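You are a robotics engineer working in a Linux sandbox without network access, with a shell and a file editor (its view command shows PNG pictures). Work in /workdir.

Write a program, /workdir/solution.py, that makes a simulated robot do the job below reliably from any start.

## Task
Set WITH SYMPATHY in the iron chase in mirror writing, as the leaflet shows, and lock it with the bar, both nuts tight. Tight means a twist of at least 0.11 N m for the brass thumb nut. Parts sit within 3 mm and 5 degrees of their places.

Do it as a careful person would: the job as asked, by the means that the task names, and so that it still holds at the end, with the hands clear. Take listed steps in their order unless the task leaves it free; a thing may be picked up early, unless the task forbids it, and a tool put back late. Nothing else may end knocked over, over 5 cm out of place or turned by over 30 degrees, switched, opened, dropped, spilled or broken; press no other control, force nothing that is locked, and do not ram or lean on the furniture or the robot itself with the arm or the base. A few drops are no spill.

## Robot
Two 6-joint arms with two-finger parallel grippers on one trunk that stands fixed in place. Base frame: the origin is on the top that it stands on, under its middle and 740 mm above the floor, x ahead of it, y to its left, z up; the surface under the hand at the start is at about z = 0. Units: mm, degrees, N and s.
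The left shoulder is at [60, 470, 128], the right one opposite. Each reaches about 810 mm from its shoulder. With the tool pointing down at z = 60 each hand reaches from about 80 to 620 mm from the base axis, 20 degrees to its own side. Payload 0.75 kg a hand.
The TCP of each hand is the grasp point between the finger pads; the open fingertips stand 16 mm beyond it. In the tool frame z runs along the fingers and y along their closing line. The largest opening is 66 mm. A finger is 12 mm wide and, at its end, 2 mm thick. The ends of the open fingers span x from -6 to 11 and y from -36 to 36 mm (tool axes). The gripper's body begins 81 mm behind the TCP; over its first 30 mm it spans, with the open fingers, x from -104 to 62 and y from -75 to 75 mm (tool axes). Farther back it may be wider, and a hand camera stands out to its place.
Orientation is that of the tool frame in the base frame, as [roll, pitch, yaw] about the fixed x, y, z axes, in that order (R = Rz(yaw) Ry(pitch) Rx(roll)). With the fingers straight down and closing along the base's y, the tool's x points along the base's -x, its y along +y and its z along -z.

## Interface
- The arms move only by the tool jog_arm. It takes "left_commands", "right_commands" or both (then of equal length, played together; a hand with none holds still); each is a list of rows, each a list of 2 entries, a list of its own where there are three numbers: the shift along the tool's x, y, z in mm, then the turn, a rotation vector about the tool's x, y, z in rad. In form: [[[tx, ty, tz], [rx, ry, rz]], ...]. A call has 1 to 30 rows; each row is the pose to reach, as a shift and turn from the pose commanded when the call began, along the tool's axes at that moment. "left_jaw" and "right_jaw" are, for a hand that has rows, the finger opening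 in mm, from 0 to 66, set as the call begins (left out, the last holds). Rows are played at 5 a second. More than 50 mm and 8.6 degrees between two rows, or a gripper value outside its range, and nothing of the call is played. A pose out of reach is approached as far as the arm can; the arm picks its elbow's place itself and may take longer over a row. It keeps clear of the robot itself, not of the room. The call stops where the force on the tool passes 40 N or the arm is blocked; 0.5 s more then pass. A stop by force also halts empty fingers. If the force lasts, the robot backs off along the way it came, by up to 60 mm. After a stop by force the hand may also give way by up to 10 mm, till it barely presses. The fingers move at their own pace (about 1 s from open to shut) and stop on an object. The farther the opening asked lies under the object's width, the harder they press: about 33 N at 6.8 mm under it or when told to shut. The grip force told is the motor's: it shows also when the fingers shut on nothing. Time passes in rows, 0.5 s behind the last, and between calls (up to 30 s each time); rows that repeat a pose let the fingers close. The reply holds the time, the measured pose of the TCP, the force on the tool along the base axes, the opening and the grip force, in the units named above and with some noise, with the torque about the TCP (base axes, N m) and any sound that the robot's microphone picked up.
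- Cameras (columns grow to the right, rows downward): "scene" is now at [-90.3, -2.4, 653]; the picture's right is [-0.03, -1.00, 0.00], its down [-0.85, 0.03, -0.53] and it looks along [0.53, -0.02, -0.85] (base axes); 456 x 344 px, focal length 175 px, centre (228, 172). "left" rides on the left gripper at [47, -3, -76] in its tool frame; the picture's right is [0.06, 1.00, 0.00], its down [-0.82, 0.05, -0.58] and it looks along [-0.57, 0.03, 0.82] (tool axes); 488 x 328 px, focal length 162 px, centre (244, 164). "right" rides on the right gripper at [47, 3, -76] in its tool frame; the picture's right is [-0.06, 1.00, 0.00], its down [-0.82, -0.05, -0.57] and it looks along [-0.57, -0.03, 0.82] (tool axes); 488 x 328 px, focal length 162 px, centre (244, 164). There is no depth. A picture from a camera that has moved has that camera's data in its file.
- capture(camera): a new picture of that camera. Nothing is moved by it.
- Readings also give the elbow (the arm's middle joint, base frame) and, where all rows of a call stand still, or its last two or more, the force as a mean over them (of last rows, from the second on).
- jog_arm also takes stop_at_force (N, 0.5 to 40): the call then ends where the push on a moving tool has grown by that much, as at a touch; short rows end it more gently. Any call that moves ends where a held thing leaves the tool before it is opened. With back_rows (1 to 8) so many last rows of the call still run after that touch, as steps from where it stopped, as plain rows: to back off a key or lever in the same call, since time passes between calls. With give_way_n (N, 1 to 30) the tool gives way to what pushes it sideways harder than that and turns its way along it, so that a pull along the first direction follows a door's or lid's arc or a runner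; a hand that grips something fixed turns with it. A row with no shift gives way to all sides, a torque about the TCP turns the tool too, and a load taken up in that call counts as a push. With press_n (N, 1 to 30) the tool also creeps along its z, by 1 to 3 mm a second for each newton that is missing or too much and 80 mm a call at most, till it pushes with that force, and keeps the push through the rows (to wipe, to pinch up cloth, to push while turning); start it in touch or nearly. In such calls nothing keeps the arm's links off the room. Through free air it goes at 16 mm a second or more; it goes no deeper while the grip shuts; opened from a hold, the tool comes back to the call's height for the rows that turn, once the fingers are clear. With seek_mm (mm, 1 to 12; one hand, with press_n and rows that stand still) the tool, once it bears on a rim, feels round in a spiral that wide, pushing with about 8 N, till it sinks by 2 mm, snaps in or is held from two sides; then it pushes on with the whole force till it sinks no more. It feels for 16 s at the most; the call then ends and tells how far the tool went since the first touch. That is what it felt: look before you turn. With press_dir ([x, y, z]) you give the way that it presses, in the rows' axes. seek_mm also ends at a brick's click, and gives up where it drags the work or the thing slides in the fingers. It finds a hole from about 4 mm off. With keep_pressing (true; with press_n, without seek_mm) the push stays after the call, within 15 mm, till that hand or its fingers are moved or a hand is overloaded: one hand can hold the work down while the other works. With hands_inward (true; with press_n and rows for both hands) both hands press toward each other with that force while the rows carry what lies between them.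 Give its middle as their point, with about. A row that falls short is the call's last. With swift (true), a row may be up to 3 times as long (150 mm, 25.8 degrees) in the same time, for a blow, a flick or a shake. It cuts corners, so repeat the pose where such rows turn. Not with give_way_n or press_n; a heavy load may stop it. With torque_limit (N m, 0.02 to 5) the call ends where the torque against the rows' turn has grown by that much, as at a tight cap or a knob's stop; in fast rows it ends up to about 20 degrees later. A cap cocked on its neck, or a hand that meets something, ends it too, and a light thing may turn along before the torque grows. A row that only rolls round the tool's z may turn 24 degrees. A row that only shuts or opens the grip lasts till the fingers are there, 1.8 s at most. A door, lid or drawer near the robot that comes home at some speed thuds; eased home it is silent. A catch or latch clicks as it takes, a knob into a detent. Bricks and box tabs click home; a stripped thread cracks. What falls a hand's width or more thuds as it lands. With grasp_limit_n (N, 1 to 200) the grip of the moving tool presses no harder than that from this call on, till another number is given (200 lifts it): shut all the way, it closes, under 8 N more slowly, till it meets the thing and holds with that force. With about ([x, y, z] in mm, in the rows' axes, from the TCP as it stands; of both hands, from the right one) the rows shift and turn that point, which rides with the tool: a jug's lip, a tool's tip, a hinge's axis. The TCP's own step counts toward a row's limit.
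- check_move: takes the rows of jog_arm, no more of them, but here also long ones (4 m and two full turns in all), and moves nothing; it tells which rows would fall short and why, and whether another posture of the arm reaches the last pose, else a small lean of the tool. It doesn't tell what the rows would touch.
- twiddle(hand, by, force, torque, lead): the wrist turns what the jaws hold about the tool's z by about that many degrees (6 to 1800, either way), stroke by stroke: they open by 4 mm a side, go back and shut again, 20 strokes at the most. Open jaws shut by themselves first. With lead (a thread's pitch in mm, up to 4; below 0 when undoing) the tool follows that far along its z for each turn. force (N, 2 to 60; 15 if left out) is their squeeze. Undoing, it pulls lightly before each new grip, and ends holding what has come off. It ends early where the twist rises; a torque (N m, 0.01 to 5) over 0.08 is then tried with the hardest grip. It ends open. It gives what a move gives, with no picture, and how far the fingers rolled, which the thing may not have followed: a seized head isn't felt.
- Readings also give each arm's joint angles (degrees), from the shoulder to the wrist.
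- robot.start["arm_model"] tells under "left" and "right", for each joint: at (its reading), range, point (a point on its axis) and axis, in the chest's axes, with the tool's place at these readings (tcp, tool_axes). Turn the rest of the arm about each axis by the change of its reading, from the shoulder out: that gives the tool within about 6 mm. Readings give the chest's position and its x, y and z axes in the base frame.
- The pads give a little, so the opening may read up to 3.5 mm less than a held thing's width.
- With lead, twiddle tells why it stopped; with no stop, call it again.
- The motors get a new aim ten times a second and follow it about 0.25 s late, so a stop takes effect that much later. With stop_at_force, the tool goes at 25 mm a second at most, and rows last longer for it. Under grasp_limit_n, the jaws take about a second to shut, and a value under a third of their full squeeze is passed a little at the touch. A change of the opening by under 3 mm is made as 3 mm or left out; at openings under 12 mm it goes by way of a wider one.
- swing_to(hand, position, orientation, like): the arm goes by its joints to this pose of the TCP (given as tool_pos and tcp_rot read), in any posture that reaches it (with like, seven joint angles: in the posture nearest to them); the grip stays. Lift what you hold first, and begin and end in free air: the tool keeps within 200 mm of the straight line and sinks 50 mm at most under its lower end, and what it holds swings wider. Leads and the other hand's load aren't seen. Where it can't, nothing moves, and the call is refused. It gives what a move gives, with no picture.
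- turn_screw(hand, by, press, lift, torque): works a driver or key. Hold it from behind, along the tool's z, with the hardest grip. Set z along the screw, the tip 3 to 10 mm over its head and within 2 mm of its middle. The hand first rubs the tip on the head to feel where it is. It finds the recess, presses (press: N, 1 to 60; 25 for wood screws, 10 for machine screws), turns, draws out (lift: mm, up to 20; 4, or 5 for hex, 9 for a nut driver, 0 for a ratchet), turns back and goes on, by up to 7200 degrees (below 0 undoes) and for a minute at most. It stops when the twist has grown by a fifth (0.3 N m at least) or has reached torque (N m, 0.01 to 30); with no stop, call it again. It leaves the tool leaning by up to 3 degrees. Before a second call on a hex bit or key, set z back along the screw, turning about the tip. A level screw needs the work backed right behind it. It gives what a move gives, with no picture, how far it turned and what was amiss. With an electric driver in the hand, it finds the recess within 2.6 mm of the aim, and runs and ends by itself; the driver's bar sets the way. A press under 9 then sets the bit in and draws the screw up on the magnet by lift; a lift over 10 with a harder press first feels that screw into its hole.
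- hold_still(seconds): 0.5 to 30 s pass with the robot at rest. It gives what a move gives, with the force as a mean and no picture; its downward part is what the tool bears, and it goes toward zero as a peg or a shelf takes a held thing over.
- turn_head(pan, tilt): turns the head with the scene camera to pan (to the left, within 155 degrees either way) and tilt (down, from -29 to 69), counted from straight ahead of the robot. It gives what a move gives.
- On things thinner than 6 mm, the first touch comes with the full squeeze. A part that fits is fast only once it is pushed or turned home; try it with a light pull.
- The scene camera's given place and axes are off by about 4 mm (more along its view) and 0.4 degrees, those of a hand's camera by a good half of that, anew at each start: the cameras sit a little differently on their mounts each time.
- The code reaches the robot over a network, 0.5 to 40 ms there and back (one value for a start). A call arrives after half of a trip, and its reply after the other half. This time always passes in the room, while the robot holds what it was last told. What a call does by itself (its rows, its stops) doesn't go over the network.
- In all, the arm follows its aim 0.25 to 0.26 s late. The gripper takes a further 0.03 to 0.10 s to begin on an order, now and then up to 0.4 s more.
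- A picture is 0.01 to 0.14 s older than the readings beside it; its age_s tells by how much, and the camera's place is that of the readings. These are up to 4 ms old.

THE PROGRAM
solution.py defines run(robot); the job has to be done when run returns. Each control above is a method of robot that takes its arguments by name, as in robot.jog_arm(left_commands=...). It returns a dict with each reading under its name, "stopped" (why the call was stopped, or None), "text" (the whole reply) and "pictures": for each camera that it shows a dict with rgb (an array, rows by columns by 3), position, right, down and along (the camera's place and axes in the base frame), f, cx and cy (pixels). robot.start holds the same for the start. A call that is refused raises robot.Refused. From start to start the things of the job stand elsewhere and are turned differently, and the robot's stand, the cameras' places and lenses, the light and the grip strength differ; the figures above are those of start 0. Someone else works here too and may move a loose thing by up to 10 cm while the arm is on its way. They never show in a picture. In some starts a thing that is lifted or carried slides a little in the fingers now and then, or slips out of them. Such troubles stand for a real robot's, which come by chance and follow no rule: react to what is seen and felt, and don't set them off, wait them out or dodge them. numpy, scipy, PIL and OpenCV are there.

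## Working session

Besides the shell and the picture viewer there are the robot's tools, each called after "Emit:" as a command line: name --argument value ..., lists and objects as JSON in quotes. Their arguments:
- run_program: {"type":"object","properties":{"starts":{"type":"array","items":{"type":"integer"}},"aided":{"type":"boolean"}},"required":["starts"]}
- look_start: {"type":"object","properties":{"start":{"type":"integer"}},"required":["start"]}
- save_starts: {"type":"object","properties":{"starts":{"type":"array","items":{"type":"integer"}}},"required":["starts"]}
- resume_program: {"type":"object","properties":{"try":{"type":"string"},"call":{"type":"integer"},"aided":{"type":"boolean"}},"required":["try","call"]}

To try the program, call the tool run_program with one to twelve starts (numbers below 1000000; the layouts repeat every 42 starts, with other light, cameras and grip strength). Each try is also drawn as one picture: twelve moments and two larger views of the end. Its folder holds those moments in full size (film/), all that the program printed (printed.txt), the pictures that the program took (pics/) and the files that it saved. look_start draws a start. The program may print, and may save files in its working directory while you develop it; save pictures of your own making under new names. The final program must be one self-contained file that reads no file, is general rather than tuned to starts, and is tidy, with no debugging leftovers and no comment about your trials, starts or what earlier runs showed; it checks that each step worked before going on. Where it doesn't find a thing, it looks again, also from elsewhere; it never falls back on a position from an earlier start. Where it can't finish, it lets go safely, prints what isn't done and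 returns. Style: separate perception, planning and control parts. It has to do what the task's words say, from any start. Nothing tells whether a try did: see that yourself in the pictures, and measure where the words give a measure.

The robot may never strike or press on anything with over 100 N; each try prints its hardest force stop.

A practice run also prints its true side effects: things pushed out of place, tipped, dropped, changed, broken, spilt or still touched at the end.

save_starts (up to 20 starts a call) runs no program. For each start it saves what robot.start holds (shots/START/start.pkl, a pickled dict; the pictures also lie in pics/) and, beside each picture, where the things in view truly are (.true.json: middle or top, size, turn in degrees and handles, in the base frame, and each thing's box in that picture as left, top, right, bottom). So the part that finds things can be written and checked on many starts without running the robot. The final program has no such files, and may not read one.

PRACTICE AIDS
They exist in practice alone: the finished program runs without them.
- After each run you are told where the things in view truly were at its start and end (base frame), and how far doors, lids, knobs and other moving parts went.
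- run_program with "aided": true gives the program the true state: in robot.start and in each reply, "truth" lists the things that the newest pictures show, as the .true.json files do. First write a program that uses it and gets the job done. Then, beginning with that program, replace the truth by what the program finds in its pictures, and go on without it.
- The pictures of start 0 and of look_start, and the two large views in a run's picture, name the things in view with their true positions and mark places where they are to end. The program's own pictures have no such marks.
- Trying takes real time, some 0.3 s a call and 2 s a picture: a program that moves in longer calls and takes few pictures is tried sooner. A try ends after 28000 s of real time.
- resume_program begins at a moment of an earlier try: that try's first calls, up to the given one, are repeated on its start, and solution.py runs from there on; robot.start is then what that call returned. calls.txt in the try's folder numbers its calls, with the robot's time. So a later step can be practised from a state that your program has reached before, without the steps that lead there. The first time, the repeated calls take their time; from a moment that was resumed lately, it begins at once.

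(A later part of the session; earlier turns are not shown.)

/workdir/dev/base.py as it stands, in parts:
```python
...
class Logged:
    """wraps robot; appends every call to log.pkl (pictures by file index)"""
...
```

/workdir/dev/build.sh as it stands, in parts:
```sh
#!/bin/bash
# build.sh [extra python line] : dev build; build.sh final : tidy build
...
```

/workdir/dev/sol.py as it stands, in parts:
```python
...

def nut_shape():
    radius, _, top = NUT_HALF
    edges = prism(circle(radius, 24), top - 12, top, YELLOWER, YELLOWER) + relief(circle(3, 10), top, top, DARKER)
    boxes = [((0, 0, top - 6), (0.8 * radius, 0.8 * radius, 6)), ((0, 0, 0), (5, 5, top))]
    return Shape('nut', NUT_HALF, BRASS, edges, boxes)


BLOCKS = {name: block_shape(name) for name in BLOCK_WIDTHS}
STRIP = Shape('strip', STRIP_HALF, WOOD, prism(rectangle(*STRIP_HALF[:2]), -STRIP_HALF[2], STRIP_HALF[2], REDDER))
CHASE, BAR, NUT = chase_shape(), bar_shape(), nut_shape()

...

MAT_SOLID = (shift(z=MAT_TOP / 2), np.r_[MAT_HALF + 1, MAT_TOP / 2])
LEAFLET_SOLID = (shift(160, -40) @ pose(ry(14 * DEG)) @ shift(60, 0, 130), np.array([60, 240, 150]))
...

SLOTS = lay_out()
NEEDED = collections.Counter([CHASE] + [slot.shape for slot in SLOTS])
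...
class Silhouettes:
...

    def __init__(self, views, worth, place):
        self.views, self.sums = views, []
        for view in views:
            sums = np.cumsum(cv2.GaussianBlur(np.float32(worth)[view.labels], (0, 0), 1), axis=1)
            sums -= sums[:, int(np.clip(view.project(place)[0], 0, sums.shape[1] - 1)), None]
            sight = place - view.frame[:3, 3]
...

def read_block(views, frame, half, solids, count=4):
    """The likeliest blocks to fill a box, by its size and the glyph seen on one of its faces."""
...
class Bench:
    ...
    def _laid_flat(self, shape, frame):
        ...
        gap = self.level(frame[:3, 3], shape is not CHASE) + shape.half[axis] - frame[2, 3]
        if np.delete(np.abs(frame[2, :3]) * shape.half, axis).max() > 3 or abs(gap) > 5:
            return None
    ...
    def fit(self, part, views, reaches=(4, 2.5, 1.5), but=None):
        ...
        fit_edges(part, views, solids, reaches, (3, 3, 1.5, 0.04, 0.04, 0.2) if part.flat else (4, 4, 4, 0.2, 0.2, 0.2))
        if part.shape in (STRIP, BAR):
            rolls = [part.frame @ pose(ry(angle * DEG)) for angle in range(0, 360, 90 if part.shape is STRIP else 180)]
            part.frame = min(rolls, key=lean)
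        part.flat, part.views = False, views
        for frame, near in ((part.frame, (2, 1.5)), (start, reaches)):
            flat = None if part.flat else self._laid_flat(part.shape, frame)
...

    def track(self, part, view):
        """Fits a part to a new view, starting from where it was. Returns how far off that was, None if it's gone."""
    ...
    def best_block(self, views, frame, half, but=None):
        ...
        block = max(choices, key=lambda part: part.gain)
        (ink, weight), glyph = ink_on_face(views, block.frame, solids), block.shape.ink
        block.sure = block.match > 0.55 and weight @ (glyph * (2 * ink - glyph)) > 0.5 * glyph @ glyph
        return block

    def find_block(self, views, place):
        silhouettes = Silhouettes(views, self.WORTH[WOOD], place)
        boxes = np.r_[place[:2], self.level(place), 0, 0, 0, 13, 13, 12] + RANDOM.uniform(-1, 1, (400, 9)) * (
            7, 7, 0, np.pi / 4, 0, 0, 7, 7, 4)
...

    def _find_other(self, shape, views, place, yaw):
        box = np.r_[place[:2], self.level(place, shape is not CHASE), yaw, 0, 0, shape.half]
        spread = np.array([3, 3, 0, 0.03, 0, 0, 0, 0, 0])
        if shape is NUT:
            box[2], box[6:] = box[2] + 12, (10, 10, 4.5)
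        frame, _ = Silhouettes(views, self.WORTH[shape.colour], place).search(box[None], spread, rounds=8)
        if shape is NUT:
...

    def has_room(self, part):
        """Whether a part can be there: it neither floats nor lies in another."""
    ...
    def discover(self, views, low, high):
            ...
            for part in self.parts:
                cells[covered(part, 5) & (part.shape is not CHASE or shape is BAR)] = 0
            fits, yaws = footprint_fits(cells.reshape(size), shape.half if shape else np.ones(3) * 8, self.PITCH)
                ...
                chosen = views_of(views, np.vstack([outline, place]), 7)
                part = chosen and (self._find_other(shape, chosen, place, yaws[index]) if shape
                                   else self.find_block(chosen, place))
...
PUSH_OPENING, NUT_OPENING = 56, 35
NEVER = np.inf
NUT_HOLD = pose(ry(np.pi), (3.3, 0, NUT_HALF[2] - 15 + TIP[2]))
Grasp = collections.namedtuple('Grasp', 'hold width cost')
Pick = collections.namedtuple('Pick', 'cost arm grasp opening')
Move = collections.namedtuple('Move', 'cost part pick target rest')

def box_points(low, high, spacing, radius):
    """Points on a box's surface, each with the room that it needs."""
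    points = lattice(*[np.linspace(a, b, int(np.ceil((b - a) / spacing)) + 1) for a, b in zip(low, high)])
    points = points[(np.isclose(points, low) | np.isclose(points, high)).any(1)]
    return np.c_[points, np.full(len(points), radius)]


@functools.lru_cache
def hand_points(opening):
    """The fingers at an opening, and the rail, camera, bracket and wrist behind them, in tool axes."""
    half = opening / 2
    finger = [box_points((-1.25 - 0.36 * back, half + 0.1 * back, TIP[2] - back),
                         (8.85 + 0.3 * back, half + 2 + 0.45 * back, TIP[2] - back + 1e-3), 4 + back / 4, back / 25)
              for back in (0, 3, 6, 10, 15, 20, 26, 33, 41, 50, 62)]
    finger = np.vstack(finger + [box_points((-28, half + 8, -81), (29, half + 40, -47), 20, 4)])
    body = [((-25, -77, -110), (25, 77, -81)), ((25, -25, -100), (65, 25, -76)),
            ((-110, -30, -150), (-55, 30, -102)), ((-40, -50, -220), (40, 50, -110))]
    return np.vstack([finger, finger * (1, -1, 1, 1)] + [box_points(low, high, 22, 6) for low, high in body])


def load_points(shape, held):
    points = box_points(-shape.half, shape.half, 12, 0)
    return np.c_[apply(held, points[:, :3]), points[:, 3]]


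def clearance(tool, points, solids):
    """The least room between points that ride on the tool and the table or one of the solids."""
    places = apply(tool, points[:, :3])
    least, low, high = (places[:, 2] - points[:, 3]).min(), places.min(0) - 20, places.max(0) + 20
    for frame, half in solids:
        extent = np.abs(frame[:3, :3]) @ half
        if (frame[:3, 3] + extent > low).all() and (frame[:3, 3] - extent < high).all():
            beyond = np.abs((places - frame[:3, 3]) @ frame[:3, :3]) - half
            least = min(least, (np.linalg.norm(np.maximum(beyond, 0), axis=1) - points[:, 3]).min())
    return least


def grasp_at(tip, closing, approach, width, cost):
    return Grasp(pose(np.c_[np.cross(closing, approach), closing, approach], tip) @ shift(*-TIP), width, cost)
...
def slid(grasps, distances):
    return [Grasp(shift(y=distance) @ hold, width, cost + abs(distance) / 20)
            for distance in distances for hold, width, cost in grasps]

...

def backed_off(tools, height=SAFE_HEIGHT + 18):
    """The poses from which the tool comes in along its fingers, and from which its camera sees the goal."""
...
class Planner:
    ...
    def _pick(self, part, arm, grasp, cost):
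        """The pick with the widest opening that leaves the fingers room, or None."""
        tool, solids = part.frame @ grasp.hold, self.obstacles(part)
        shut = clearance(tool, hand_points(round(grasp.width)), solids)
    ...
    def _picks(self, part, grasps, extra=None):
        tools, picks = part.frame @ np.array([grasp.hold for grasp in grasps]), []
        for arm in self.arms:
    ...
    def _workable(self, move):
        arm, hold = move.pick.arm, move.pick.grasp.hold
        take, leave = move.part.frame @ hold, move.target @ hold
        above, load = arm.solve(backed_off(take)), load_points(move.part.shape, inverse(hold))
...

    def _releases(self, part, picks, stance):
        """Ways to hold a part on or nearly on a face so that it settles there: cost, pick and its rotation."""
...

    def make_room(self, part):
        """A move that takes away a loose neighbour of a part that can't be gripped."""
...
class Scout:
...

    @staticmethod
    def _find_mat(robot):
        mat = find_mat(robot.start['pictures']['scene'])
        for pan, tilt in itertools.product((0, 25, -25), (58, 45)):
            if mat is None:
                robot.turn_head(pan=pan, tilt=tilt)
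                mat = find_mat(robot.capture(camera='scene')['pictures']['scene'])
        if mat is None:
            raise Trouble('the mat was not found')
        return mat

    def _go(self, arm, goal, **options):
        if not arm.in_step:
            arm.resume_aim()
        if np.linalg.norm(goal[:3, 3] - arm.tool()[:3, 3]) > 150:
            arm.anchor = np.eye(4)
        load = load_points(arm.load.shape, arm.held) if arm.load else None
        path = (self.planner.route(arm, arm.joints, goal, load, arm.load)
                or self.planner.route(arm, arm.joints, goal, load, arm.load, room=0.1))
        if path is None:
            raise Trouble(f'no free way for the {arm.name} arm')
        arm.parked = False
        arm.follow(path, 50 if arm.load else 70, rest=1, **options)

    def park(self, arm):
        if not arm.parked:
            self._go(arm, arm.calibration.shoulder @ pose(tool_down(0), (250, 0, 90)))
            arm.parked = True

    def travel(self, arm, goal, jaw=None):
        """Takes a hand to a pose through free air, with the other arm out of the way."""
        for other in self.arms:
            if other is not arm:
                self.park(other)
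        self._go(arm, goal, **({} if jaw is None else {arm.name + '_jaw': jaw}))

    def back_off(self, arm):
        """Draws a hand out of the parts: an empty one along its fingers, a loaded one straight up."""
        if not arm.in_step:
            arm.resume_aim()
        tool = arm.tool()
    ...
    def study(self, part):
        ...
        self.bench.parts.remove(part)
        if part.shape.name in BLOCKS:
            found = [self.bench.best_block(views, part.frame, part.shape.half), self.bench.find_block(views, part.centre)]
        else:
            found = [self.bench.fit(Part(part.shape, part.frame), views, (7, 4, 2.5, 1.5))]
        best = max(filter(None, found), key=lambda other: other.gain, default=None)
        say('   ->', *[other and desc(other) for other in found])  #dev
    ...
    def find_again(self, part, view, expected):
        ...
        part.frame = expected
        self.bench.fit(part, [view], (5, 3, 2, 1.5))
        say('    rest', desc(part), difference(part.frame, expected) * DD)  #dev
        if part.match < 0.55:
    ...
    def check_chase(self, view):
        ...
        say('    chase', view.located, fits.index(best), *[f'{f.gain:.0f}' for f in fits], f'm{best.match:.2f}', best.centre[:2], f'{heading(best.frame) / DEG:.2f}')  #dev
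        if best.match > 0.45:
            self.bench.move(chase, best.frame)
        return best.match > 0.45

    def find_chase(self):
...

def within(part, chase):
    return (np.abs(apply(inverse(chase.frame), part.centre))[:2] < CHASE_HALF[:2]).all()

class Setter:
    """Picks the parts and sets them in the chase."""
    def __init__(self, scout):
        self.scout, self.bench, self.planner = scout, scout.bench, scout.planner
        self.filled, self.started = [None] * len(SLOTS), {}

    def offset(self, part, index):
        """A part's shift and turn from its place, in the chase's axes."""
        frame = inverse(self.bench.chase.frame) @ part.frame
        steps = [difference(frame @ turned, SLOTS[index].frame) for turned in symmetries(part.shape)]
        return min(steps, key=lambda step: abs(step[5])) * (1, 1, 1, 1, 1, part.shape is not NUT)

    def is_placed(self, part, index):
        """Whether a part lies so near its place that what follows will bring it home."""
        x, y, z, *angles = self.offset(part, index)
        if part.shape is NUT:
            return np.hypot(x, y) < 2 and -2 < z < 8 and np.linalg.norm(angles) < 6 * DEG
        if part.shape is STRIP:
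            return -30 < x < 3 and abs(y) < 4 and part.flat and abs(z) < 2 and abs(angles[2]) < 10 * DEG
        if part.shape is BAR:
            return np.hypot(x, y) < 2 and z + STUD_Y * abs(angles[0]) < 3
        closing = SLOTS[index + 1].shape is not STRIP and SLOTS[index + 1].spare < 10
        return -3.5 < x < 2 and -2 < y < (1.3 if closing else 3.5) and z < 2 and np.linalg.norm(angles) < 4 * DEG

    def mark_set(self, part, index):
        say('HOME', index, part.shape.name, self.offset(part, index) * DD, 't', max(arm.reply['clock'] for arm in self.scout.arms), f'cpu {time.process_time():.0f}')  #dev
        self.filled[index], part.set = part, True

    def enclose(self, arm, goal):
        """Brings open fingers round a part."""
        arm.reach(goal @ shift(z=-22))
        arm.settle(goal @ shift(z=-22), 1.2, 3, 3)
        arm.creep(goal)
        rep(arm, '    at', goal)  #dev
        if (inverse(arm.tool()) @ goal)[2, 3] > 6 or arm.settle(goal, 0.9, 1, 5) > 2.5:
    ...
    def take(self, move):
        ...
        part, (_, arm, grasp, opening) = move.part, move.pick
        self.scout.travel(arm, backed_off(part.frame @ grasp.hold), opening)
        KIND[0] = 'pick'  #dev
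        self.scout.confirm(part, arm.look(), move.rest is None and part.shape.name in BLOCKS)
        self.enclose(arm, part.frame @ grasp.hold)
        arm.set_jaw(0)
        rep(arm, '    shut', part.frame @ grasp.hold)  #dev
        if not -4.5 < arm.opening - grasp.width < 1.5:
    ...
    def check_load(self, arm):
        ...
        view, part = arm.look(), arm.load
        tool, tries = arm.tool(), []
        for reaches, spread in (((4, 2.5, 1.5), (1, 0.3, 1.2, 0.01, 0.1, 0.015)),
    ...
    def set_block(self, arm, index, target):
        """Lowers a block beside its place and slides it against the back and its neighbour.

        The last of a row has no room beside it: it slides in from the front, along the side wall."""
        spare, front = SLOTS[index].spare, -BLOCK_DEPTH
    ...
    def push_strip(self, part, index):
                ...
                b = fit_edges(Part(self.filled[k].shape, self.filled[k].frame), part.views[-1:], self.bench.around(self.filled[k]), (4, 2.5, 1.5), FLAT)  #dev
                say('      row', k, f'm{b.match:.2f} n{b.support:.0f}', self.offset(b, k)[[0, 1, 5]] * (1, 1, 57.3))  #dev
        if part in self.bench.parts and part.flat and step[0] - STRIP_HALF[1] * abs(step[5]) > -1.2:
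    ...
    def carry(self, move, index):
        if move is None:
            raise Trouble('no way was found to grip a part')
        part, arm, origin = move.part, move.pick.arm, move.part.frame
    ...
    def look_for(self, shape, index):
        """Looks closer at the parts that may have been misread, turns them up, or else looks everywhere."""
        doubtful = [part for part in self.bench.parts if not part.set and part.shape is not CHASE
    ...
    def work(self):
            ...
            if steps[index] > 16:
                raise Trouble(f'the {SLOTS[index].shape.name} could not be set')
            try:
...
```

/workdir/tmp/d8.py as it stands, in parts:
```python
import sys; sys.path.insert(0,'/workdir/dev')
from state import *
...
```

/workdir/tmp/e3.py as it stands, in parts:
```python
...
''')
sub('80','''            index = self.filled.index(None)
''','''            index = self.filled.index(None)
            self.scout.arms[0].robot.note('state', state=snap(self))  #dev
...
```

```bash
cd /workdir; cp -r src tmp/src_028; cat > tmp/e4.py <<'E'
import sys; sys.path.insert(0,'/workdir/dev')
from ed import *
# ---- shapes
cut('20','def nut_shape():','BLOCKS = {','''def nut_shape():
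    radius, _, top = NUT_HALF
    edges = prism(circle(radius, 24), top - 12, top, YELLOWER, YELLOWER) + prism(circle(7, 16), -top, top - 12, ANY_TINT)
    for face in (-1, 1):
        edges += relief(circle(3, 10), face * top, face * top, DARKER, face * UP)
    head = [((0, 0, top - 6), (x * radius, y * radius, 6)) for x, y in ((1, 0.4), (0.75, 0.75), (0.4, 1))]
    return Shape('nut', NUT_HALF, BRASS, edges, head + [((0, 0, 0), (5, 5, top))])


''')
cut('60','def box_points(','def grasp_at(','')
sub('20','''MAT_SOLID = (shift''','''def box_points(low, high, spacing, radius):
    """Points on a box's surface, each with the room that it needs."""
    points = lattice(*[np.linspace(a, b, int(np.ceil((b - a) / spacing)) + 1) for a, b in zip(low, high)])
    points = points[(np.isclose(points, low) | np.isclose(points, high)).any(1)]
    return np.c_[points, np.full(len(points), radius)]


@functools.lru_cache
def hand_points(opening):
    """The fingers at an opening, and the rail, camera, bracket and wrist behind them, in tool axes."""
    half = opening / 2
    finger = [box_points((-1.25 - 0.36 * back, half + 0.1 * back, TIP[2] - back),
                         (8.85 + 0.3 * back, half + 2 + 0.45 * back, TIP[2] - back + 1e-3), 4 + back / 4, back / 25)
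              for back in (0, 3, 6, 10, 15, 20, 26, 33, 41, 50, 62)]
    finger = np.vstack(finger + [box_points((-28, half + 8, -81), (29, half + 40, -47), 20, 4)])
    body = [((-25, -77, -110), (25, 77, -81)), ((25, -25, -100), (65, 25, -76)),
            ((-110, -30, -150), (-55, 30, -102)), ((-40, -50, -220), (40, 50, -110))]
    return np.vstack([finger, finger * (1, -1, 1, 1)] + [box_points(low, high, 22, 6) for low, high in body])


def load_points(shape, held):
    points = box_points(-shape.half, shape.half, 12, 0)
    return np.c_[apply(held, points[:, :3]), points[:, 3]]


def clearance(tool, points, solids):
    """The least room between points that ride on the tool and the table or one of the solids."""
    places = apply(tool, points[:, :3])
    least, low, high = (places[:, 2] - points[:, 3]).min(), places.min(0) - 20, places.max(0) + 20
    for frame, half in solids:
        extent = np.abs(frame[:3, :3]) @ half
        if (frame[:3, 3] + extent > low).all() and (frame[:3, 3] - extent < high).all():
            beyond = np.abs((places - frame[:3, 3]) @ frame[:3, :3]) - half
            least = min(least, (np.linalg.norm(np.maximum(beyond, 0), axis=1) - points[:, 3]).min())
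    return least


MAT_SOLID = (shift''')
sub('20','''SLOTS = lay_out()''','''def settled(shape, frame):
    """Of the poses in which a part looks the same, the one that has a face or its top most nearly level."""
    if shape in (STRIP, BAR):
        return min((frame @ pose(ry(angle * DEG)) for angle in range(0, 360, 90 if shape is STRIP else 180)), key=lean)
    if shape is NUT and abs(frame[2, 2]) < 0.9:
        return frame @ pose(rz(np.arctan2(frame[2, 1], frame[2, 0])))
    return frame


def within(part, chase):
    return (np.abs(apply(inverse(chase.frame), part.centre))[:2] < CHASE_HALF[:2]).all()


SLOTS = lay_out()''')
cut('80','def within(part, chase):','class Setter:','')
# ---- perception
sub('40','''    def __init__(self, views, worth, place):
        self.views, self.sums = views, []
        for view in views:
            sums = np.cumsum(cv2.GaussianBlur(np.float32(worth)[view.labels], (0, 0), 1), axis=1)
''','''    def __init__(self, views, worth, place, known=()):
        self.views, self.sums = views, []
        for view in views:
            area, taken = np.float32(worth)[view.labels], np.zeros_like(view.labels)
            for part in known:
                cv2.fillConvexPoly(taken, cv2.convexHull(np.int32(np.clip(view.project(part.corners), -2e3, 2e3))), 1)
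            sums = np.cumsum(cv2.GaussianBlur(np.where(taken, np.minimum(area, 0), area), (0, 0), 1), axis=1)
''')
sub('40','''def read_block(views''','''def legibility(part, views, solids):
    """How much of a block's glyph is seen where it should be: near 1 for all, 0 or less for none."""
    (ink, weight), glyph = ink_on_face(views, part.frame, solids), part.shape.ink
    return weight @ (glyph * (2 * ink - glyph)) / (glyph @ glyph)


def read_block(views''')
sub('40','''        (ink, weight), glyph = ink_on_face(views, block.frame, solids), block.shape.ink
        block.sure = block.match > 0.55 and weight @ (glyph * (2 * ink - glyph)) > 0.5 * glyph @ glyph
''','''        block.sure = block.match > 0.55 and legibility(block, views, solids) > 0.5
''')
sub('40','''        if part.shape in (STRIP, BAR):
            rolls = [part.frame @ pose(ry(angle * DEG)) for angle in range(0, 360, 90 if part.shape is STRIP else 180)]
            part.frame = min(rolls, key=lean)
        part.flat, part.views = False, views
''','''        part.frame, part.flat, part.views = settled(part.shape, part.frame), False, views
''')
sub('40','''    def track(self, part, view):''','''    def refit(self, part, views):
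        """Fits a part that may have slid a little: from its pose, and from places round that if need be."""
        starts = [part.frame] + [shift(*spot) @ part.frame for radius in (2.5, 5.5) for spot in circle(radius, 6)]
        tries = [self.fit(Part(part.shape, part.frame), views, (5, 3, 2, 1.5), part)]
        if tries[0].match < 0.65:
            tries += [self.fit(Part(part.shape, start), views, but=part) for start in starts]
        best = max(tries, key=lambda found: found.gain)
        part.frame, part.flat, part.views, part.match, part.gain = best.frame, best.flat, views, best.match, best.gain
        part.sure = best.sure or part.sure and best.match > 0.55
        return part

    def track(self, part, view):''')
sub('40','''        silhouettes = Silhouettes(views, self.WORTH[WOOD], place)
''','''        silhouettes = Silhouettes(views, self.WORTH[WOOD], place, [
            part for part in self.parts if part.shape.colour == WOOD and part.sure
            and np.linalg.norm(part.centre - place) < 35 + part.shape.half.max()])
''')
cut('40','''        if shape is NUT:
            frame = shift(*frame[:2, 3]''','''    def has_room''','''        if shape is CHASE:
            stances = [np.eye(3), rz(np.pi)]
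        elif shape is NUT:
            stances = [np.eye(3), rx(np.pi)] + [rz(angle * DEG) @ ry(np.pi / 2) for angle in range(0, 360, 30)]
        else:
            stances = [np.eye(3), ry(np.pi / 2)]
        found = []
        for stance in stances:
            centre = *frame[:2, 3], ground + np.abs(stance[2]) @ shape.half
            start = pose(frame[:3, :3] @ stance, centre) @ shift(z=-3 * (shape is NUT and abs(stance[2, 2]) < 0.5))
            found.append(self.fit(Part(shape, start), views))
        say('     stances', *[f'{part.gain:.0f}' for part in found])  #dev
        return max(found, key=lambda part: part.gain)

''')
sub('40','''        box = np.r_[place[:2], self.level(place, shape is not CHASE), yaw, 0, 0, shape.half]
        spread = np.array([3, 3, 0, 0.03, 0, 0, 0, 0, 0])
        if shape is NUT:
            box[2], box[6:] = box[2] + 12, (10, 10, 4.5)
''','''        ground = self.level(place, shape is not CHASE)
        box, spread = np.r_[place[:2], ground, yaw, 0, 0, shape.half], np.array([3, 3, 0, 0.03, 0, 0, 0, 0, 0])
        if shape is NUT:
            box[2], box[6:], spread[2] = ground + 8, (10, 10, 5.5), 3
''')
sub('40','''cells[covered(part, 5) & (part''','''cells[covered(part, 2 if part.set else 5) & (part''')
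# ---- planning
sub('60',"Grasp = collections.namedtuple('Grasp', 'hold width cost')\n","")
sub('60','''def grasp_at(tip''','''class Grasp(collections.namedtuple('Grasp', 'hold width cost roll', defaults=[0.0])):
    """The tool's pose on a part. Fingers that come in rolled aside turn the part to themselves as they shut."""

    @property
    def entry(self):
        return self.hold @ pose(rx(self.roll), TIP) @ shift(*-TIP) if self.roll else self.hold


def grasp_at(tip''')
sub('60','''    return [Grasp(shift(y=distance) @ hold, width, cost + abs(distance) / 20)
            for distance in distances for hold, width, cost in grasps]''','''    return [Grasp(shift(y=distance) @ grasp.hold, grasp.width, grasp.cost + abs(distance) / 20)
            for distance in distances for grasp in grasps]''')
sub('60','''def backed_off(tools''','''@functools.lru_cache
def awkward_grasps(shape):
    """Grasps for a part that is hemmed in: nearer to its outside, and with the hand leaning away."""
    grasps = []
    for hold, width, cost, _ in carrying_grasps(shape):
        spare = max((shape.half / (np.abs(hold[:3, 2]) + 1e-6)).min() - 6, 0)
        grasps += [Grasp(hold @ shift(z=-back * spare), width, cost + 2 * back + abs(roll) / 5, roll * DEG)
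                   for back in (0, 1) for roll in (0, -10, 10, -18, 18)]
    return grasps


def backed_off(tools''')
sub('60','''tool, solids = part.frame @ grasp.hold, self.obstacles(part)''','''tool, solids = part.frame @ grasp.entry, self.obstacles(part)''')
sub('60','''tools, picks = part.frame @ np.array([grasp.hold for grasp in grasps]), []''','''tools, picks = part.frame @ np.array([grasp.entry for grasp in grasps]), []''')
sub('60','''take, leave = move.part.frame @ hold, move.target @ hold''','''take, leave = move.part.frame @ move.pick.grasp.entry, move.target @ hold''')
cut('60','''    def _releases(self''','''    def make_room''','''    @staticmethod
    def _releases(shape, pick, stance):
        """The ways to hold a part on or nearly on a face so that it settles there, each with a cost."""
        closing, approach = pick.grasp.hold[:3, 1:3].T
        if abs(stance[2] @ closing) < 0.1:
            footing = 7 if shape is NUT else np.abs(np.cross(stance[2], closing)) @ shape.half
            steadiness = max(np.arctan2(footing, np.abs(stance[2]) @ shape.half) / DEG - 15, 0) * (footing < 30)
            tilts = [tilt * closing for tilt in (0, -10, 10, -20, 20) if abs(tilt) <= steadiness]
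        else:
            tilts = np.array([(0, -45, 0), (0, 45, 0)] if shape is BAR else [])
        for tilt in tilts:
            rotation = stance @ turn(tilt * DEG)
            release = pose(rotation, np.abs(rotation[2]) @ shape.half * UP)
            if shape is NUT and stance[2, 2] > 0.9:
                release[2, 3] -= 5.8 * np.sin(lean(release))
            if rotation[2] @ approach < -np.cos(46 * DEG):
                yield tilt @ tilt / 14 ** 2, release

    def _restings(self, part, picks, goals=None):
        """Moves that lay a part down elsewhere, the best first: upright, and where it can then be set."""
        spots, crowding = self._free_spots(part)
        yaws = np.arange(0, 360, 30) * DEG
        places = np.array([pose(rz(yaw), spot + MAT_TOP * UP) for spot in spots for yaw in yaws])
        ways = np.linalg.norm(places[:, :3, 3] - part.centre, axis=1)
        worth = np.repeat(crowding, len(yaws)) + ways / 400 + 2 * (ways < 30)
        if goals:
            grasps, costs, _ = self._setting_costs(part.shape, goals)
            tools = places[:, None] @ shift(z=part.shape.half[2]) @ np.array([grasp.hold for grasp in grasps])
            onward = [self.strain(arm, tools) + costs[arm] + [grasp.cost for grasp in grasps] for arm in self.arms]
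            worth += np.minimum(np.min(onward, (0, 2)), 15)
            worth += np.linalg.norm(places[:, :3, 3] - goals[0][:3, 3], axis=1) / 400
        solids, load = self.obstacles(part), load_points(part.shape, np.eye(4))

        def has_room(move):
            hand = hand_points(round(move.pick.grasp.width + 10))
            return (clearance(move.target @ move.pick.grasp.hold, hand, solids) > 1.5
                    and clearance(shift(z=3) @ move.target, load, solids[1:]) > 8)

        for stance in STANCES[:1] if part.shape in (STRIP, BAR) else STANCES:
            moves, rest = [], pose(stance, np.abs(stance[2]) @ part.shape.half * UP)
            for pick in picks:
                for cost, release in self._releases(part.shape, pick, stance):
                    total = pick.cost + cost + worth + self.strain(pick.arm, places @ release @ pick.grasp.hold)
                    moves += [Move(total[index], part, pick, places[index] @ release, places[index] @ rest)
                              for index in np.argsort(total)[:12 + 400 // len(picks)] if total[index] < NEVER]
            yield from itertools.islice(filter(has_room, sorted(moves, key=lambda move: move.cost)[:600]), 12)

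    def relay(self, part, goals=None):
        """A move that takes a part to a better place on the mat, or None."""
        for grasps in (carrying_grasps, awkward_grasps):
            picks = self._picks(part, grasps(part.shape))[:120]
            move = next(filter(self._workable, self._restings(part, picks, goals)), None) if picks else None
            if move:
                return move
        return None

    def unload(self, arm):
        """A move that lays down what a hand holds, or None."""
        hold, load = inverse(arm.held), load_points(arm.load.shape, arm.held)
        moves = self._restings(arm.load, [Pick(0, arm, Grasp(hold, arm.opening + 1, 0), 0)])
        return next((move for move in moves
                     if self.route(arm, arm.joints, shift(z=55) @ move.target @ hold, load, arm.load)), None)

''')
sub('60','''NEVER = np.inf
''','''NEVER = np.inf
STANCES = [np.eye(3)] + [turned(angle) for turned in (ry, rx) for angle in (np.pi / 2, -np.pi / 2)] + [rx(np.pi)]
''')
E
python3 tmp/e4.py && dev/build.sh
```

```text
(no output)
```

```bash
cd /workdir; cat > tmp/e5.py <<'E'
import sys; sys.path.insert(0,'/workdir/dev')
from ed import *
sub('40','''if np.delete(np.abs(frame[2, :3]) * shape.half, axis).max() > 3 or abs(gap) > 5:''','''if np.delete(np.abs(frame[2, :3]) * shape.half, axis).max() > 2.6 + shape.half.max() / 35 or abs(gap) > 5:''')
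sub('80','''        if part.shape.name in BLOCKS:
            found = [self.bench.best_block(views, part.frame, part.shape.half), self.bench.find_block(views, part.centre)]
        else:
            found = [self.bench.fit(Part(part.shape, part.frame), views, (7, 4, 2.5, 1.5))]
''','''        found = [self.bench.refit(Part(part.shape, part.frame), views)]
        if part.shape.name in BLOCKS:
            found = [self.bench.best_block(views, found[0].frame, part.shape.half), self.bench.find_block(views, part.centre)]
        else:
            found.append(self.bench.find_other(part.shape, views, part.centre, heading(part.frame @ pose(rz(np.pi / 2))[:, [1, 0, 2, 3]])))
''')
sub('80','''heading(part.frame @ pose(rz(np.pi / 2))[:, [1, 0, 2, 3]])))''','''np.arctan2(-part.frame[0, 1], part.frame[1, 1])))''')
sub('40','def _find_other(','def find_other(')
sub('40','self._find_other(','self.find_other(')
sub('80','''        self.bench.fit(part, [view], (5, 3, 2, 1.5))
''','''        self.bench.refit(part, [view])
''')
sub('80','''        if best.match > 0.45:
            self.bench.move(chase, best.frame)
        return best.match > 0.45
''','''        if best.match > 0.4:
            self.bench.move(chase, best.frame)
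        return best.match > 0.4

    def view_chase(self, seen):
        """Adds views of the inside of the chase to those seen; it is searched for if they don't show it."""
        for _ in range(3):
            points = apply(self.bench.chase.frame, lattice((-45, -10, 15, 45), (-75, -25, 25, 75), [15]))
            views = self.observe(self.planner.viewpoints(points, UP, 3, (90, 120), (-15, 0, 15, 30), 30, seen))
            if sum(map(self.check_chase, views)) > len(views) / 2:
                return seen + views
            self.find_chase()
        raise Trouble('the chase was not found again')
''')
cut('80','''    def offset(self, part''','''    def enclose(''','''    def offset(self, part, index):
        """A part's shift and turn from its place, in the chase's axes."""
        frame = inverse(self.bench.chase.frame) @ part.frame
        steps = [difference(frame @ turned, SLOTS[index].frame) for turned in symmetries(part.shape)]
        return min(steps, key=lambda step: abs(step[5])) * (1, 1, 1, 1, 1, part.shape is not NUT)

    def strays(self, part, index):
        """The least and the most that a part's corners are off their places, along the chase's axes."""
        step, corners = self.offset(part, index), part.shape.corners @ SLOTS[index].frame[:3, :3].T
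        shifts = step[:3] + corners @ turn(step[3:]).T - corners
        return shifts.min(0), shifts.max(0)

    def is_placed(self, part, index):
        """Whether a part lies so near its place that what follows will bring it home."""
        (low, high), (least, most) = self.strays(part, index), {
            NUT: ((-3, -3, -3), (3, 3, 9)), BAR: ((-2.5, -2.5, -4), (2.5, 2.5, 3)),
            STRIP: ((-40, -5, -5), (4, 5, 5))}.get(part.shape, ((-4, -3, -4), (3, 7, 2.5)))
        return (low > least).all() and (high < most).all()

    def is_packed(self, strip, index):
        return self.is_placed(strip, index) and self.strays(strip, index)[0][0] > -1.2

    def mark_set(self, part, index):
        say('HOME', index, part.shape.name, self.offset(part, index) * DD, 't', max(arm.reply['clock'] for arm in self.scout.arms), f'cpu {time.process_time():.0f}')  #dev
        self.filled[index], part.set = part, True
        self.in_doubt = index + 1 < len(SLOTS) and SLOTS[index + 1].shape is BAR

''')
sub('80','''        self.filled, self.started = [None] * len(SLOTS), {}
''','''        self.filled, self.started, self.in_doubt = [None] * len(SLOTS), {}, False
''')
sub('80','''backed_off(part.frame @ grasp.hold), opening)''','''backed_off(part.frame @ grasp.entry), opening)''')
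sub('80','''        self.enclose(arm, part.frame @ grasp.hold)
        arm.set_jaw(0)
        rep(arm, '    shut', part.frame @ grasp.hold)  #dev''','''        self.enclose(arm, part.frame @ grasp.entry)
        arm.set_jaw(0)
        rep(arm, '    shut', part.frame @ grasp.entry)  #dev''')
cut('80','''        tool, tries = arm.tool(), []''','''        say('    held\'''','''        tool = arm.tool()
        tries = [fit_edges(Part(part.shape, part.frame), [view], [], (4, 2.5, 1.5), (1, 0.3, 1.2, 0.01, 0.1, 0.015), tool[:3, :3])]
        for x, z, pitch in lattice((0, -4, 4), (0, 5), (0, -0.25, 0.25)) if tries[0].match < 0.62 else ():
            start = Part(part.shape, tool @ nudged(arm.held, np.array([x, 0, z, 0, pitch * (part.shape.half.max() < 30), 0])))
            tries.append(fit_edges(start, [view], [], (7, 4, 2.5, 1.5), (3, 0.3, 3, 0.01, 0.2, 0.015), tool[:3, :3]))
        best = max(tries, key=lambda found: found.gain + 3 * (found is tries[0]))
''')
sub('80','''        arm.creep(goal)
        rep(arm, '    down', goal)  #dev
''','''        with contextlib.suppress(Trouble):
            arm.creep(goal)
        rep(arm, '    down', goal)  #dev
        if arm.miss(goal) > 10:
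            raise Trouble(f'the {part.shape.name} could not be laid down')
''')
cut('80','''    def set_block(self''','''    def set_strip(''','''    def set_block(self, arm, index, target):
        """Lowers a block beside its place and slides it against the back and its neighbour.

        The narrow I would topple when let go under that push, so the next block slides it home."""
        neighbour = index > 0 and SLOTS[index - 1].shape is not STRIP
        gap = max(self.strays(self.filled[index - 1], index - 1)[1][1], 0) if neighbour else 0
        self.scout.travel(arm, self._tool(arm, target, -4, gap + 4, 45))
        self._aim(arm)
        arm.reach(self._tool(arm, target, -4, gap + 4, 28), 12)
        if SLOTS[index].spare < 10:
            self._close_row(arm, index, target, gap)
        else:
            self._bring(arm, target, -4, gap + 4, 1.5)
            self._bring(arm, target, 1.2, gap + 3, 1.2, limit=6)
            if arm.load.shape is not BLOCKS['I']:
                self._bring(arm, target, 1.2, -2.2, 1.5, limit=6)
        self.let_go(arm)

    def _close_row(self, arm, index, target, gap):
        """Packs a row with its last block held above the chase's wall, then lowers that along its neighbour."""
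        for push in (0.6, 1.3, 0.2, 2):
            self._bring(arm, target, -2.5, gap + 3, 16)
            self._bring(arm, target, -2.5, -2, 15.5, limit=6)
            y = self.offset(Part(arm.load.shape, arm.tool() @ arm.held), index)[1]
            goal = self._tool(arm, target, -2.5, y - push, 7.5)
            arm.creep(goal, 3)
            rep(arm, f'    close {y:.1f}', goal)  #dev
            if (arm.tool() - goal)[2, 3] < 2.7:
                self._bring(arm, target, -2.5, y + 0.6, 1.5)
                return self._bring(arm, target, 1.2, y + 0.6, 1.5, limit=6)
            self._bring(arm, target, -2.5, y + 1, 26)
            self._aim(arm)
        raise Trouble(f'the {arm.load.shape.name} does not fit in its row')

''')
sub('80','''        step = self.offset(part, index)
        for k in range(index):  #dev
            if self.filled[k] and self.filled[k].shape is not STRIP and k > index - 9:  #dev
                b = fit_edges(Part(self.filled[k].shape, self.filled[k].frame), part.views[-1:], self.bench.around(self.filled[k]), (4, 2.5, 1.5), FLAT)  #dev
                say('      row', k, f'm{b.match:.2f} n{b.support:.0f}', self.offset(b, k)[[0, 1, 5]] * (1, 1, 57.3))  #dev
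        if part in self.bench.parts and part.flat and step[0] - STRIP_HALF[1] * abs(step[5]) > -1.2:
''','''        if part in self.bench.parts and self.is_packed(part, index):
''')
cut('80','''        inside = [part for part in self.bench.parts if not part.set and part is not chase''','''    def empty_hand(''','''        inside = [part for part in self.bench.parts if not part.set and part is not chase and within(part, chase)]
        others = [part for part in inside if part not in loose]
        parts = [part for part in loose if part in inside] or [part for part in loose if part.sure] or loose
        if others:
            self.carry(next(filter(None, map(self.planner.relay, others)), None), index)
        elif parts:
            goals = [chase.frame @ slot.frame @ turned for turned in symmetries(slot.shape)]
            self.carry(self.planner.next_move(parts, goals), index, parts[0])
        else:
            self.look_for(slot.shape, index)

    def carry(self, move, index, wanted=None):
        """Makes a move. Without one, the part that is wanted may not lie as it is thought to."""
        if move is None:
            if wanted:
                self.scout.study(wanted)
            raise Trouble('no way was found to grip a part')
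        part, arm, entry = move.part, move.pick.arm, move.part.frame @ move.pick.grasp.entry
        say(f'move {index} {desc(part)} {arm.name} cost {move.cost:.1f} open {move.pick.opening} tilt {lean(entry @ pose(ry(np.pi))) / DEG:.0f} roll {move.pick.grasp.roll / DEG:.0f}', 'direct' if move.rest is None else move.target[:3, 3])  #dev
        target = inverse(self.bench.chase.frame) @ move.target
        try:
            self.take(move)
            if move.rest is not None:
                return self.lay_down(arm, move.target, move.rest)
            if part.shape is NUT:
                return self.set_nut(arm, index, target)
            {STRIP: self.set_strip, BAR: self.set_bar}.get(part.shape, self.set_block)(arm, index, target)
            place = self.bench.chase.frame @ target
            self.check_rest(arm, part, shift(*(part.centre - place[:3, 3])[:2]) @ place)
        except Trouble as trouble:
            say('trouble', trouble)  #dev
            self.planner.failures.append((arm, entry))
            if arm.load:
                self.in_doubt = move.rest is None
                self.put_back(arm)
            raise

    def put_back(self, arm):
        """After trouble, lays what a hand still holds on the mat, or looks for what it has lost."""
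        part = arm.load
        for _ in range(3):
            with contextlib.suppress(Trouble):
                arm.set_jaw(0)
                if arm.opening < 5:
                    break
                self.scout.back_off(arm)
                move = self.planner.unload(arm)
                if move:
                    self.lay_down(arm, move.target, move.rest)
            if not arm.load:
                return
        place = arm.tool()[:3, 3]
        self.empty_hand(arm)
        self.scout.lose(part, place)

''')
cut('80','''    def look_for(''',None,'''    def look_for(self, shape, index):
        """Looks closer at the parts that may have been misread, turns them up, or else looks everywhere."""
        doubtful = [part for part in self.bench.parts if not part.set and part.shape.colour == shape.colour == WOOD
                    and (not part.sure or len(self.bench.of(part.shape)) > NEEDED[part.shape])]
        part = min(doubtful, key=lambda part: (part.studies, -part.match), default=None)
        if part and part.studies < 2:
            self.scout.study(part)
        elif part and not part.sure and part.studies < 4 and part.match > 0.55 and lean(part.frame) > 45 * DEG:
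            part.studies += 1
            self.carry(self.planner.relay(part), index)
        else:
            self.scout.survey(self.scout.LOW, self.scout.HIGH)

    def is_home(self, index, views):
        """Whether the views show a set part in its place. A strip is hidden by what follows it."""
        part = self.filled[index]
        if part.shape is STRIP and self.filled[index + 1]:
            return True
        seen, views = Part(part.shape, part.frame), views_of(views, part.corners, 4)
        self.bench.parts[self.bench.parts.index(part)] = seen
        self.bench.refit(seen, views)
        legible = legibility(seen, views, self.bench.around(seen)) if part.shape.name in BLOCKS else 1
        self.bench.parts[self.bench.parts.index(seen)] = part
        say('    home', index, desc(seen), f'l{legible:.2f}', *self.strays(seen, index))  #dev
        home = seen.match > 0.42 and legible > 0.3 and (self.is_packed if part.shape is STRIP else self.is_placed)(seen, index)
        part.frame = seen.frame if home else part.frame
        return home

    def faults(self):
        """Looks the chase over, twice if need be. Returns the filled slots whose parts aren't right."""
        views, faults = [], [index for index, part in enumerate(self.filled) if part]
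        for _ in range(2):
            views = self.scout.view_chase(views)
            faults = [index for index in faults if not self.is_home(index, views)]
            if not faults:
                break
        return faults

    def mend(self):
        """While no nut is on, takes a part that isn't right, and all that was set after it, for loose again."""
        self.in_doubt, faults = False, self.faults()
        say('mend', faults)  #dev
        if faults and not self.started:
            undone = list(filter(None, self.filled[faults[0]:]))
            self.filled[faults[0]:] = [None] * (len(SLOTS) - faults[0])
            for part in undone:
                part.set = False
            self.scout.study(undone[0])

    def work(self):
        """Fills the slots in their order; the chase is looked over before it is locked and when things go wrong."""
        steps = collections.Counter()
        for k in range(START[0]): self.filled[k] = False  #dev
        while None in self.filled:
            index = self.filled.index(None)
            self.scout.arms[0].robot.note('state', state=snap(self))  #dev
            if index >= STOP[0]: return  #dev
            steps[index] += 1
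            if steps[index] > 24:
                raise Trouble(f'the {SLOTS[index].shape.name} could not be set')
            try:
                self.mend() if self.in_doubt or steps[index] % 7 == 0 else self.fill(index)
            except Trouble as trouble:
                say('TROUBLE', trouble)  #dev
                for arm in self.scout.arms:
                    with contextlib.suppress(Trouble):
                        self.empty_hand(arm)


def run(robot):
    robot = Logged(robot)  #dev
    scout, undone = None, range(len(SLOTS))
    try:
        scout = Scout(robot)
        scout.take_stock()
        setter = Setter(scout)
        try:
            setter.work()
        finally:
            undone = [index for index, part in enumerate(setter.filled) if not part]
        undone += setter.faults()
    except Trouble as trouble:
        print('Stopped:', trouble)
    for arm in scout.arms if scout else ():
        with contextlib.suppress(Trouble):
            scout.park(arm)
    print('Not in place: ' + ', '.join(SLOTS[index].shape.name for index in undone) if undone else 'Set and locked.')
''')
sub('80','''    def study(self, part):''','''    def take_stock(self):
        """Calibrates the arms and finds the parts; it looks again while the chase is missing."""
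        views = self.calibrate()
        for _ in range(3):
            self.survey(self.LOW, self.HIGH, views)
            if self.bench.of(CHASE):
                return
            views = []
        raise Trouble('the chase was not found')

    def study(self, part):''')
E
python3 tmp/e5.py && dev/build.sh; cat tmp/d7.py
```

```text
import sys; sys.path.insert(0,'/workdir/dev')
from state import *
def plan(run,start,t=1e9,k=None):
    sc,st=state(run,start,t,k); i=st.filled.index(None); sc.planner.failures=[]
    st.carry=lambda m,i: print(start,i,m and (desc(m.part),m.pick.arm.name,round(m.cost,1),m.rest is None,m.target[:3,3]))
    st.push_strip=lambda p,i: print('push',desc(p))
    t0=time.time(); st.fill(i); print('  ',round(time.time()-t0,2),sc.arms[0].robot.checks)
    return sc,st
if __name__=='__main__':
  for s,t in ((103,1e9),(104,1e9),(108,500),(111,1e9),(107,510)):
    sc,st=plan(28,s,t)
    if s==103: print([desc(p) for p in sc.bench.parts if not p.set])
```

```bash
cd /workdir; cat > tmp/d7.py <<'E'
import sys; sys.path.insert(0,'/workdir/dev')
from state import *
from sol import *
def plan(run,start,t=1e9,k=None):
    sc,st=state(run,start,t,k); i=st.filled.index(None); sc.planner.failures=[]
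    st.carry=lambda m,i,w=None: print(start,i,m and (desc(m.part),m.pick.arm.name,round(m.cost,1),'roll',m.pick.grasp.roll/DEG,m.rest is None,m.target[:3,3]))
    st.push_strip=lambda p,i: print('push',desc(p))
    st.mark_set=lambda p,i: print('set',desc(p))
    t0=time.time(); st.fill(i); print('  ',round(time.time()-t0,2),sc.arms[0].robot.checks)
    return sc,st
if __name__=='__main__':
  for s,t in ((101,1e9),(105,1e9),(103,1e9),(104,1e9),(108,500),(111,1e9),(107,510)):
    sc,st=plan(28,s,t)
    if s==104:
        p=[p for p in sc.bench.of(STRIP) if not p.set][0]; t0=time.time(); m=sc.planner.relay(p); print('relay',m and (m.cost,m.pick.grasp.roll/DEG),time.time()-t0)
E
python3 tmp/d7.py 2>&1 | grep -v 'Not done'
```

```text
101 2 None
   0.43 0
105 2 ('I(-5.6,10.3,23.1) y114 t90 m0.71 g0 v0F', 'left', np.float64(5.4), 'roll', 10.0, False, array([92.  , 25.  , 16.85]))
   0.82 0
103 16 ('bar(121.7,-167.0,18.5) y5 t0 m0.86 g0 v0F', 'left', np.float64(4.0), 'roll', 10.0, False, array([ 92. , -75. ,  18.5]))
   0.54 0
push strip(-78.0,-0.5,23.1) y-180 t2 m0.91 g0 v0
   0.0 0
relay None 1.9788804054260254
108 12 ('T(-69.7,-176.5,22.5) y-60 t0 m0.86 g0 v0F', 'left', np.float64(1.6), 'roll', 0.0, True, array([-48.27,  31.88,  28.8 ]))
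   0.05 0
set H(-49.8,54.9,28.8) y-90 t0 m0.82 g0 v0F
   0.0 0
107 13 ('H(-170.0,-184.8,10.9) y37 t90 m0.82 g0 v0F?', 'right', np.float64(5.1), 'roll', 0.0, False, array([ -92.  , -300.  ,   21.95]))
   0.59 0
```

```bash
cd /workdir; python3 - <<'E'
import sys; sys.path.insert(0,'/workdir/dev')
from ed import *
sub('60','''        grasps += [Grasp(hold @ shift(z=-back * spare), width, cost + 2 * back + abs(roll) / 5, roll * DEG)
                   for back in (0, 1) for roll in (0, -10, 10, -18, 18)]''','''        grasps += [Grasp(hold @ shift(aside, 0, -back * spare), width, cost + 2 * back + abs(roll + aside) / 5, roll * DEG)
                   for back in (0, 1) for aside, roll in ((0, 0), (-4, 0), (4, 0), (0, -10), (0, 10), (0, -18), (0, 18))]''')
sub('60','''hemmed in: nearer to its outside, and with the hand leaning away.''','''hemmed in: nearer to its outside, off its middle or with the hand leaning away.''')
E
dev/build.sh; python3 tmp/d7.py 2>&1 | grep -v 'Not done' | head -4
cat > dev/ov.sh <<'E'
#!/bin/bash
# ov.sh run : per-start overview
for d in /workdir/runs/$(printf %03d $1)_start*; do
awk -v s=${d##*start} '/^move/{m++; if($0!~/direct/)r++} /^HOME/{h=$2; t=$(NF-2); c=$NF} /^TROUBLE/{sub(/^TROUBLE /,""); T[substr($0,1,48)]++} /^search/{S=S" "$2} /^study/{st++} /^mend/{M=M" "substr($0,6)} /  close/{cl++} /  peck/{p++} END{printf "%s L%d home=%s t=%d cpu=%d moves=%d relays=%d studies=%d close=%d pecks=%d mend%s search[%s]",s,s%42,h,t,c,m,r,st,cl,p,M,S; for(k in T) printf " | %dx %s",T[k],k; print ""}' $d/dev.txt; done
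E
chmod +x dev/ov.sh
```

```text
101 2 ('I(-5.0,-8.7,28.5) y-84 t6 m0.64 g0 v0', 'left', np.float64(6.3), 'roll', 0.0, False, array([ -23. , -175. ,   22.5]))
   0.76 0
105 2 ('I(-5.6,10.3,23.1) y114 t90 m0.71 g0 v0F', 'left', np.float64(5.4), 'roll', 10.0, False, array([92.  , 25.  , 16.85]))
   1.07 0
```

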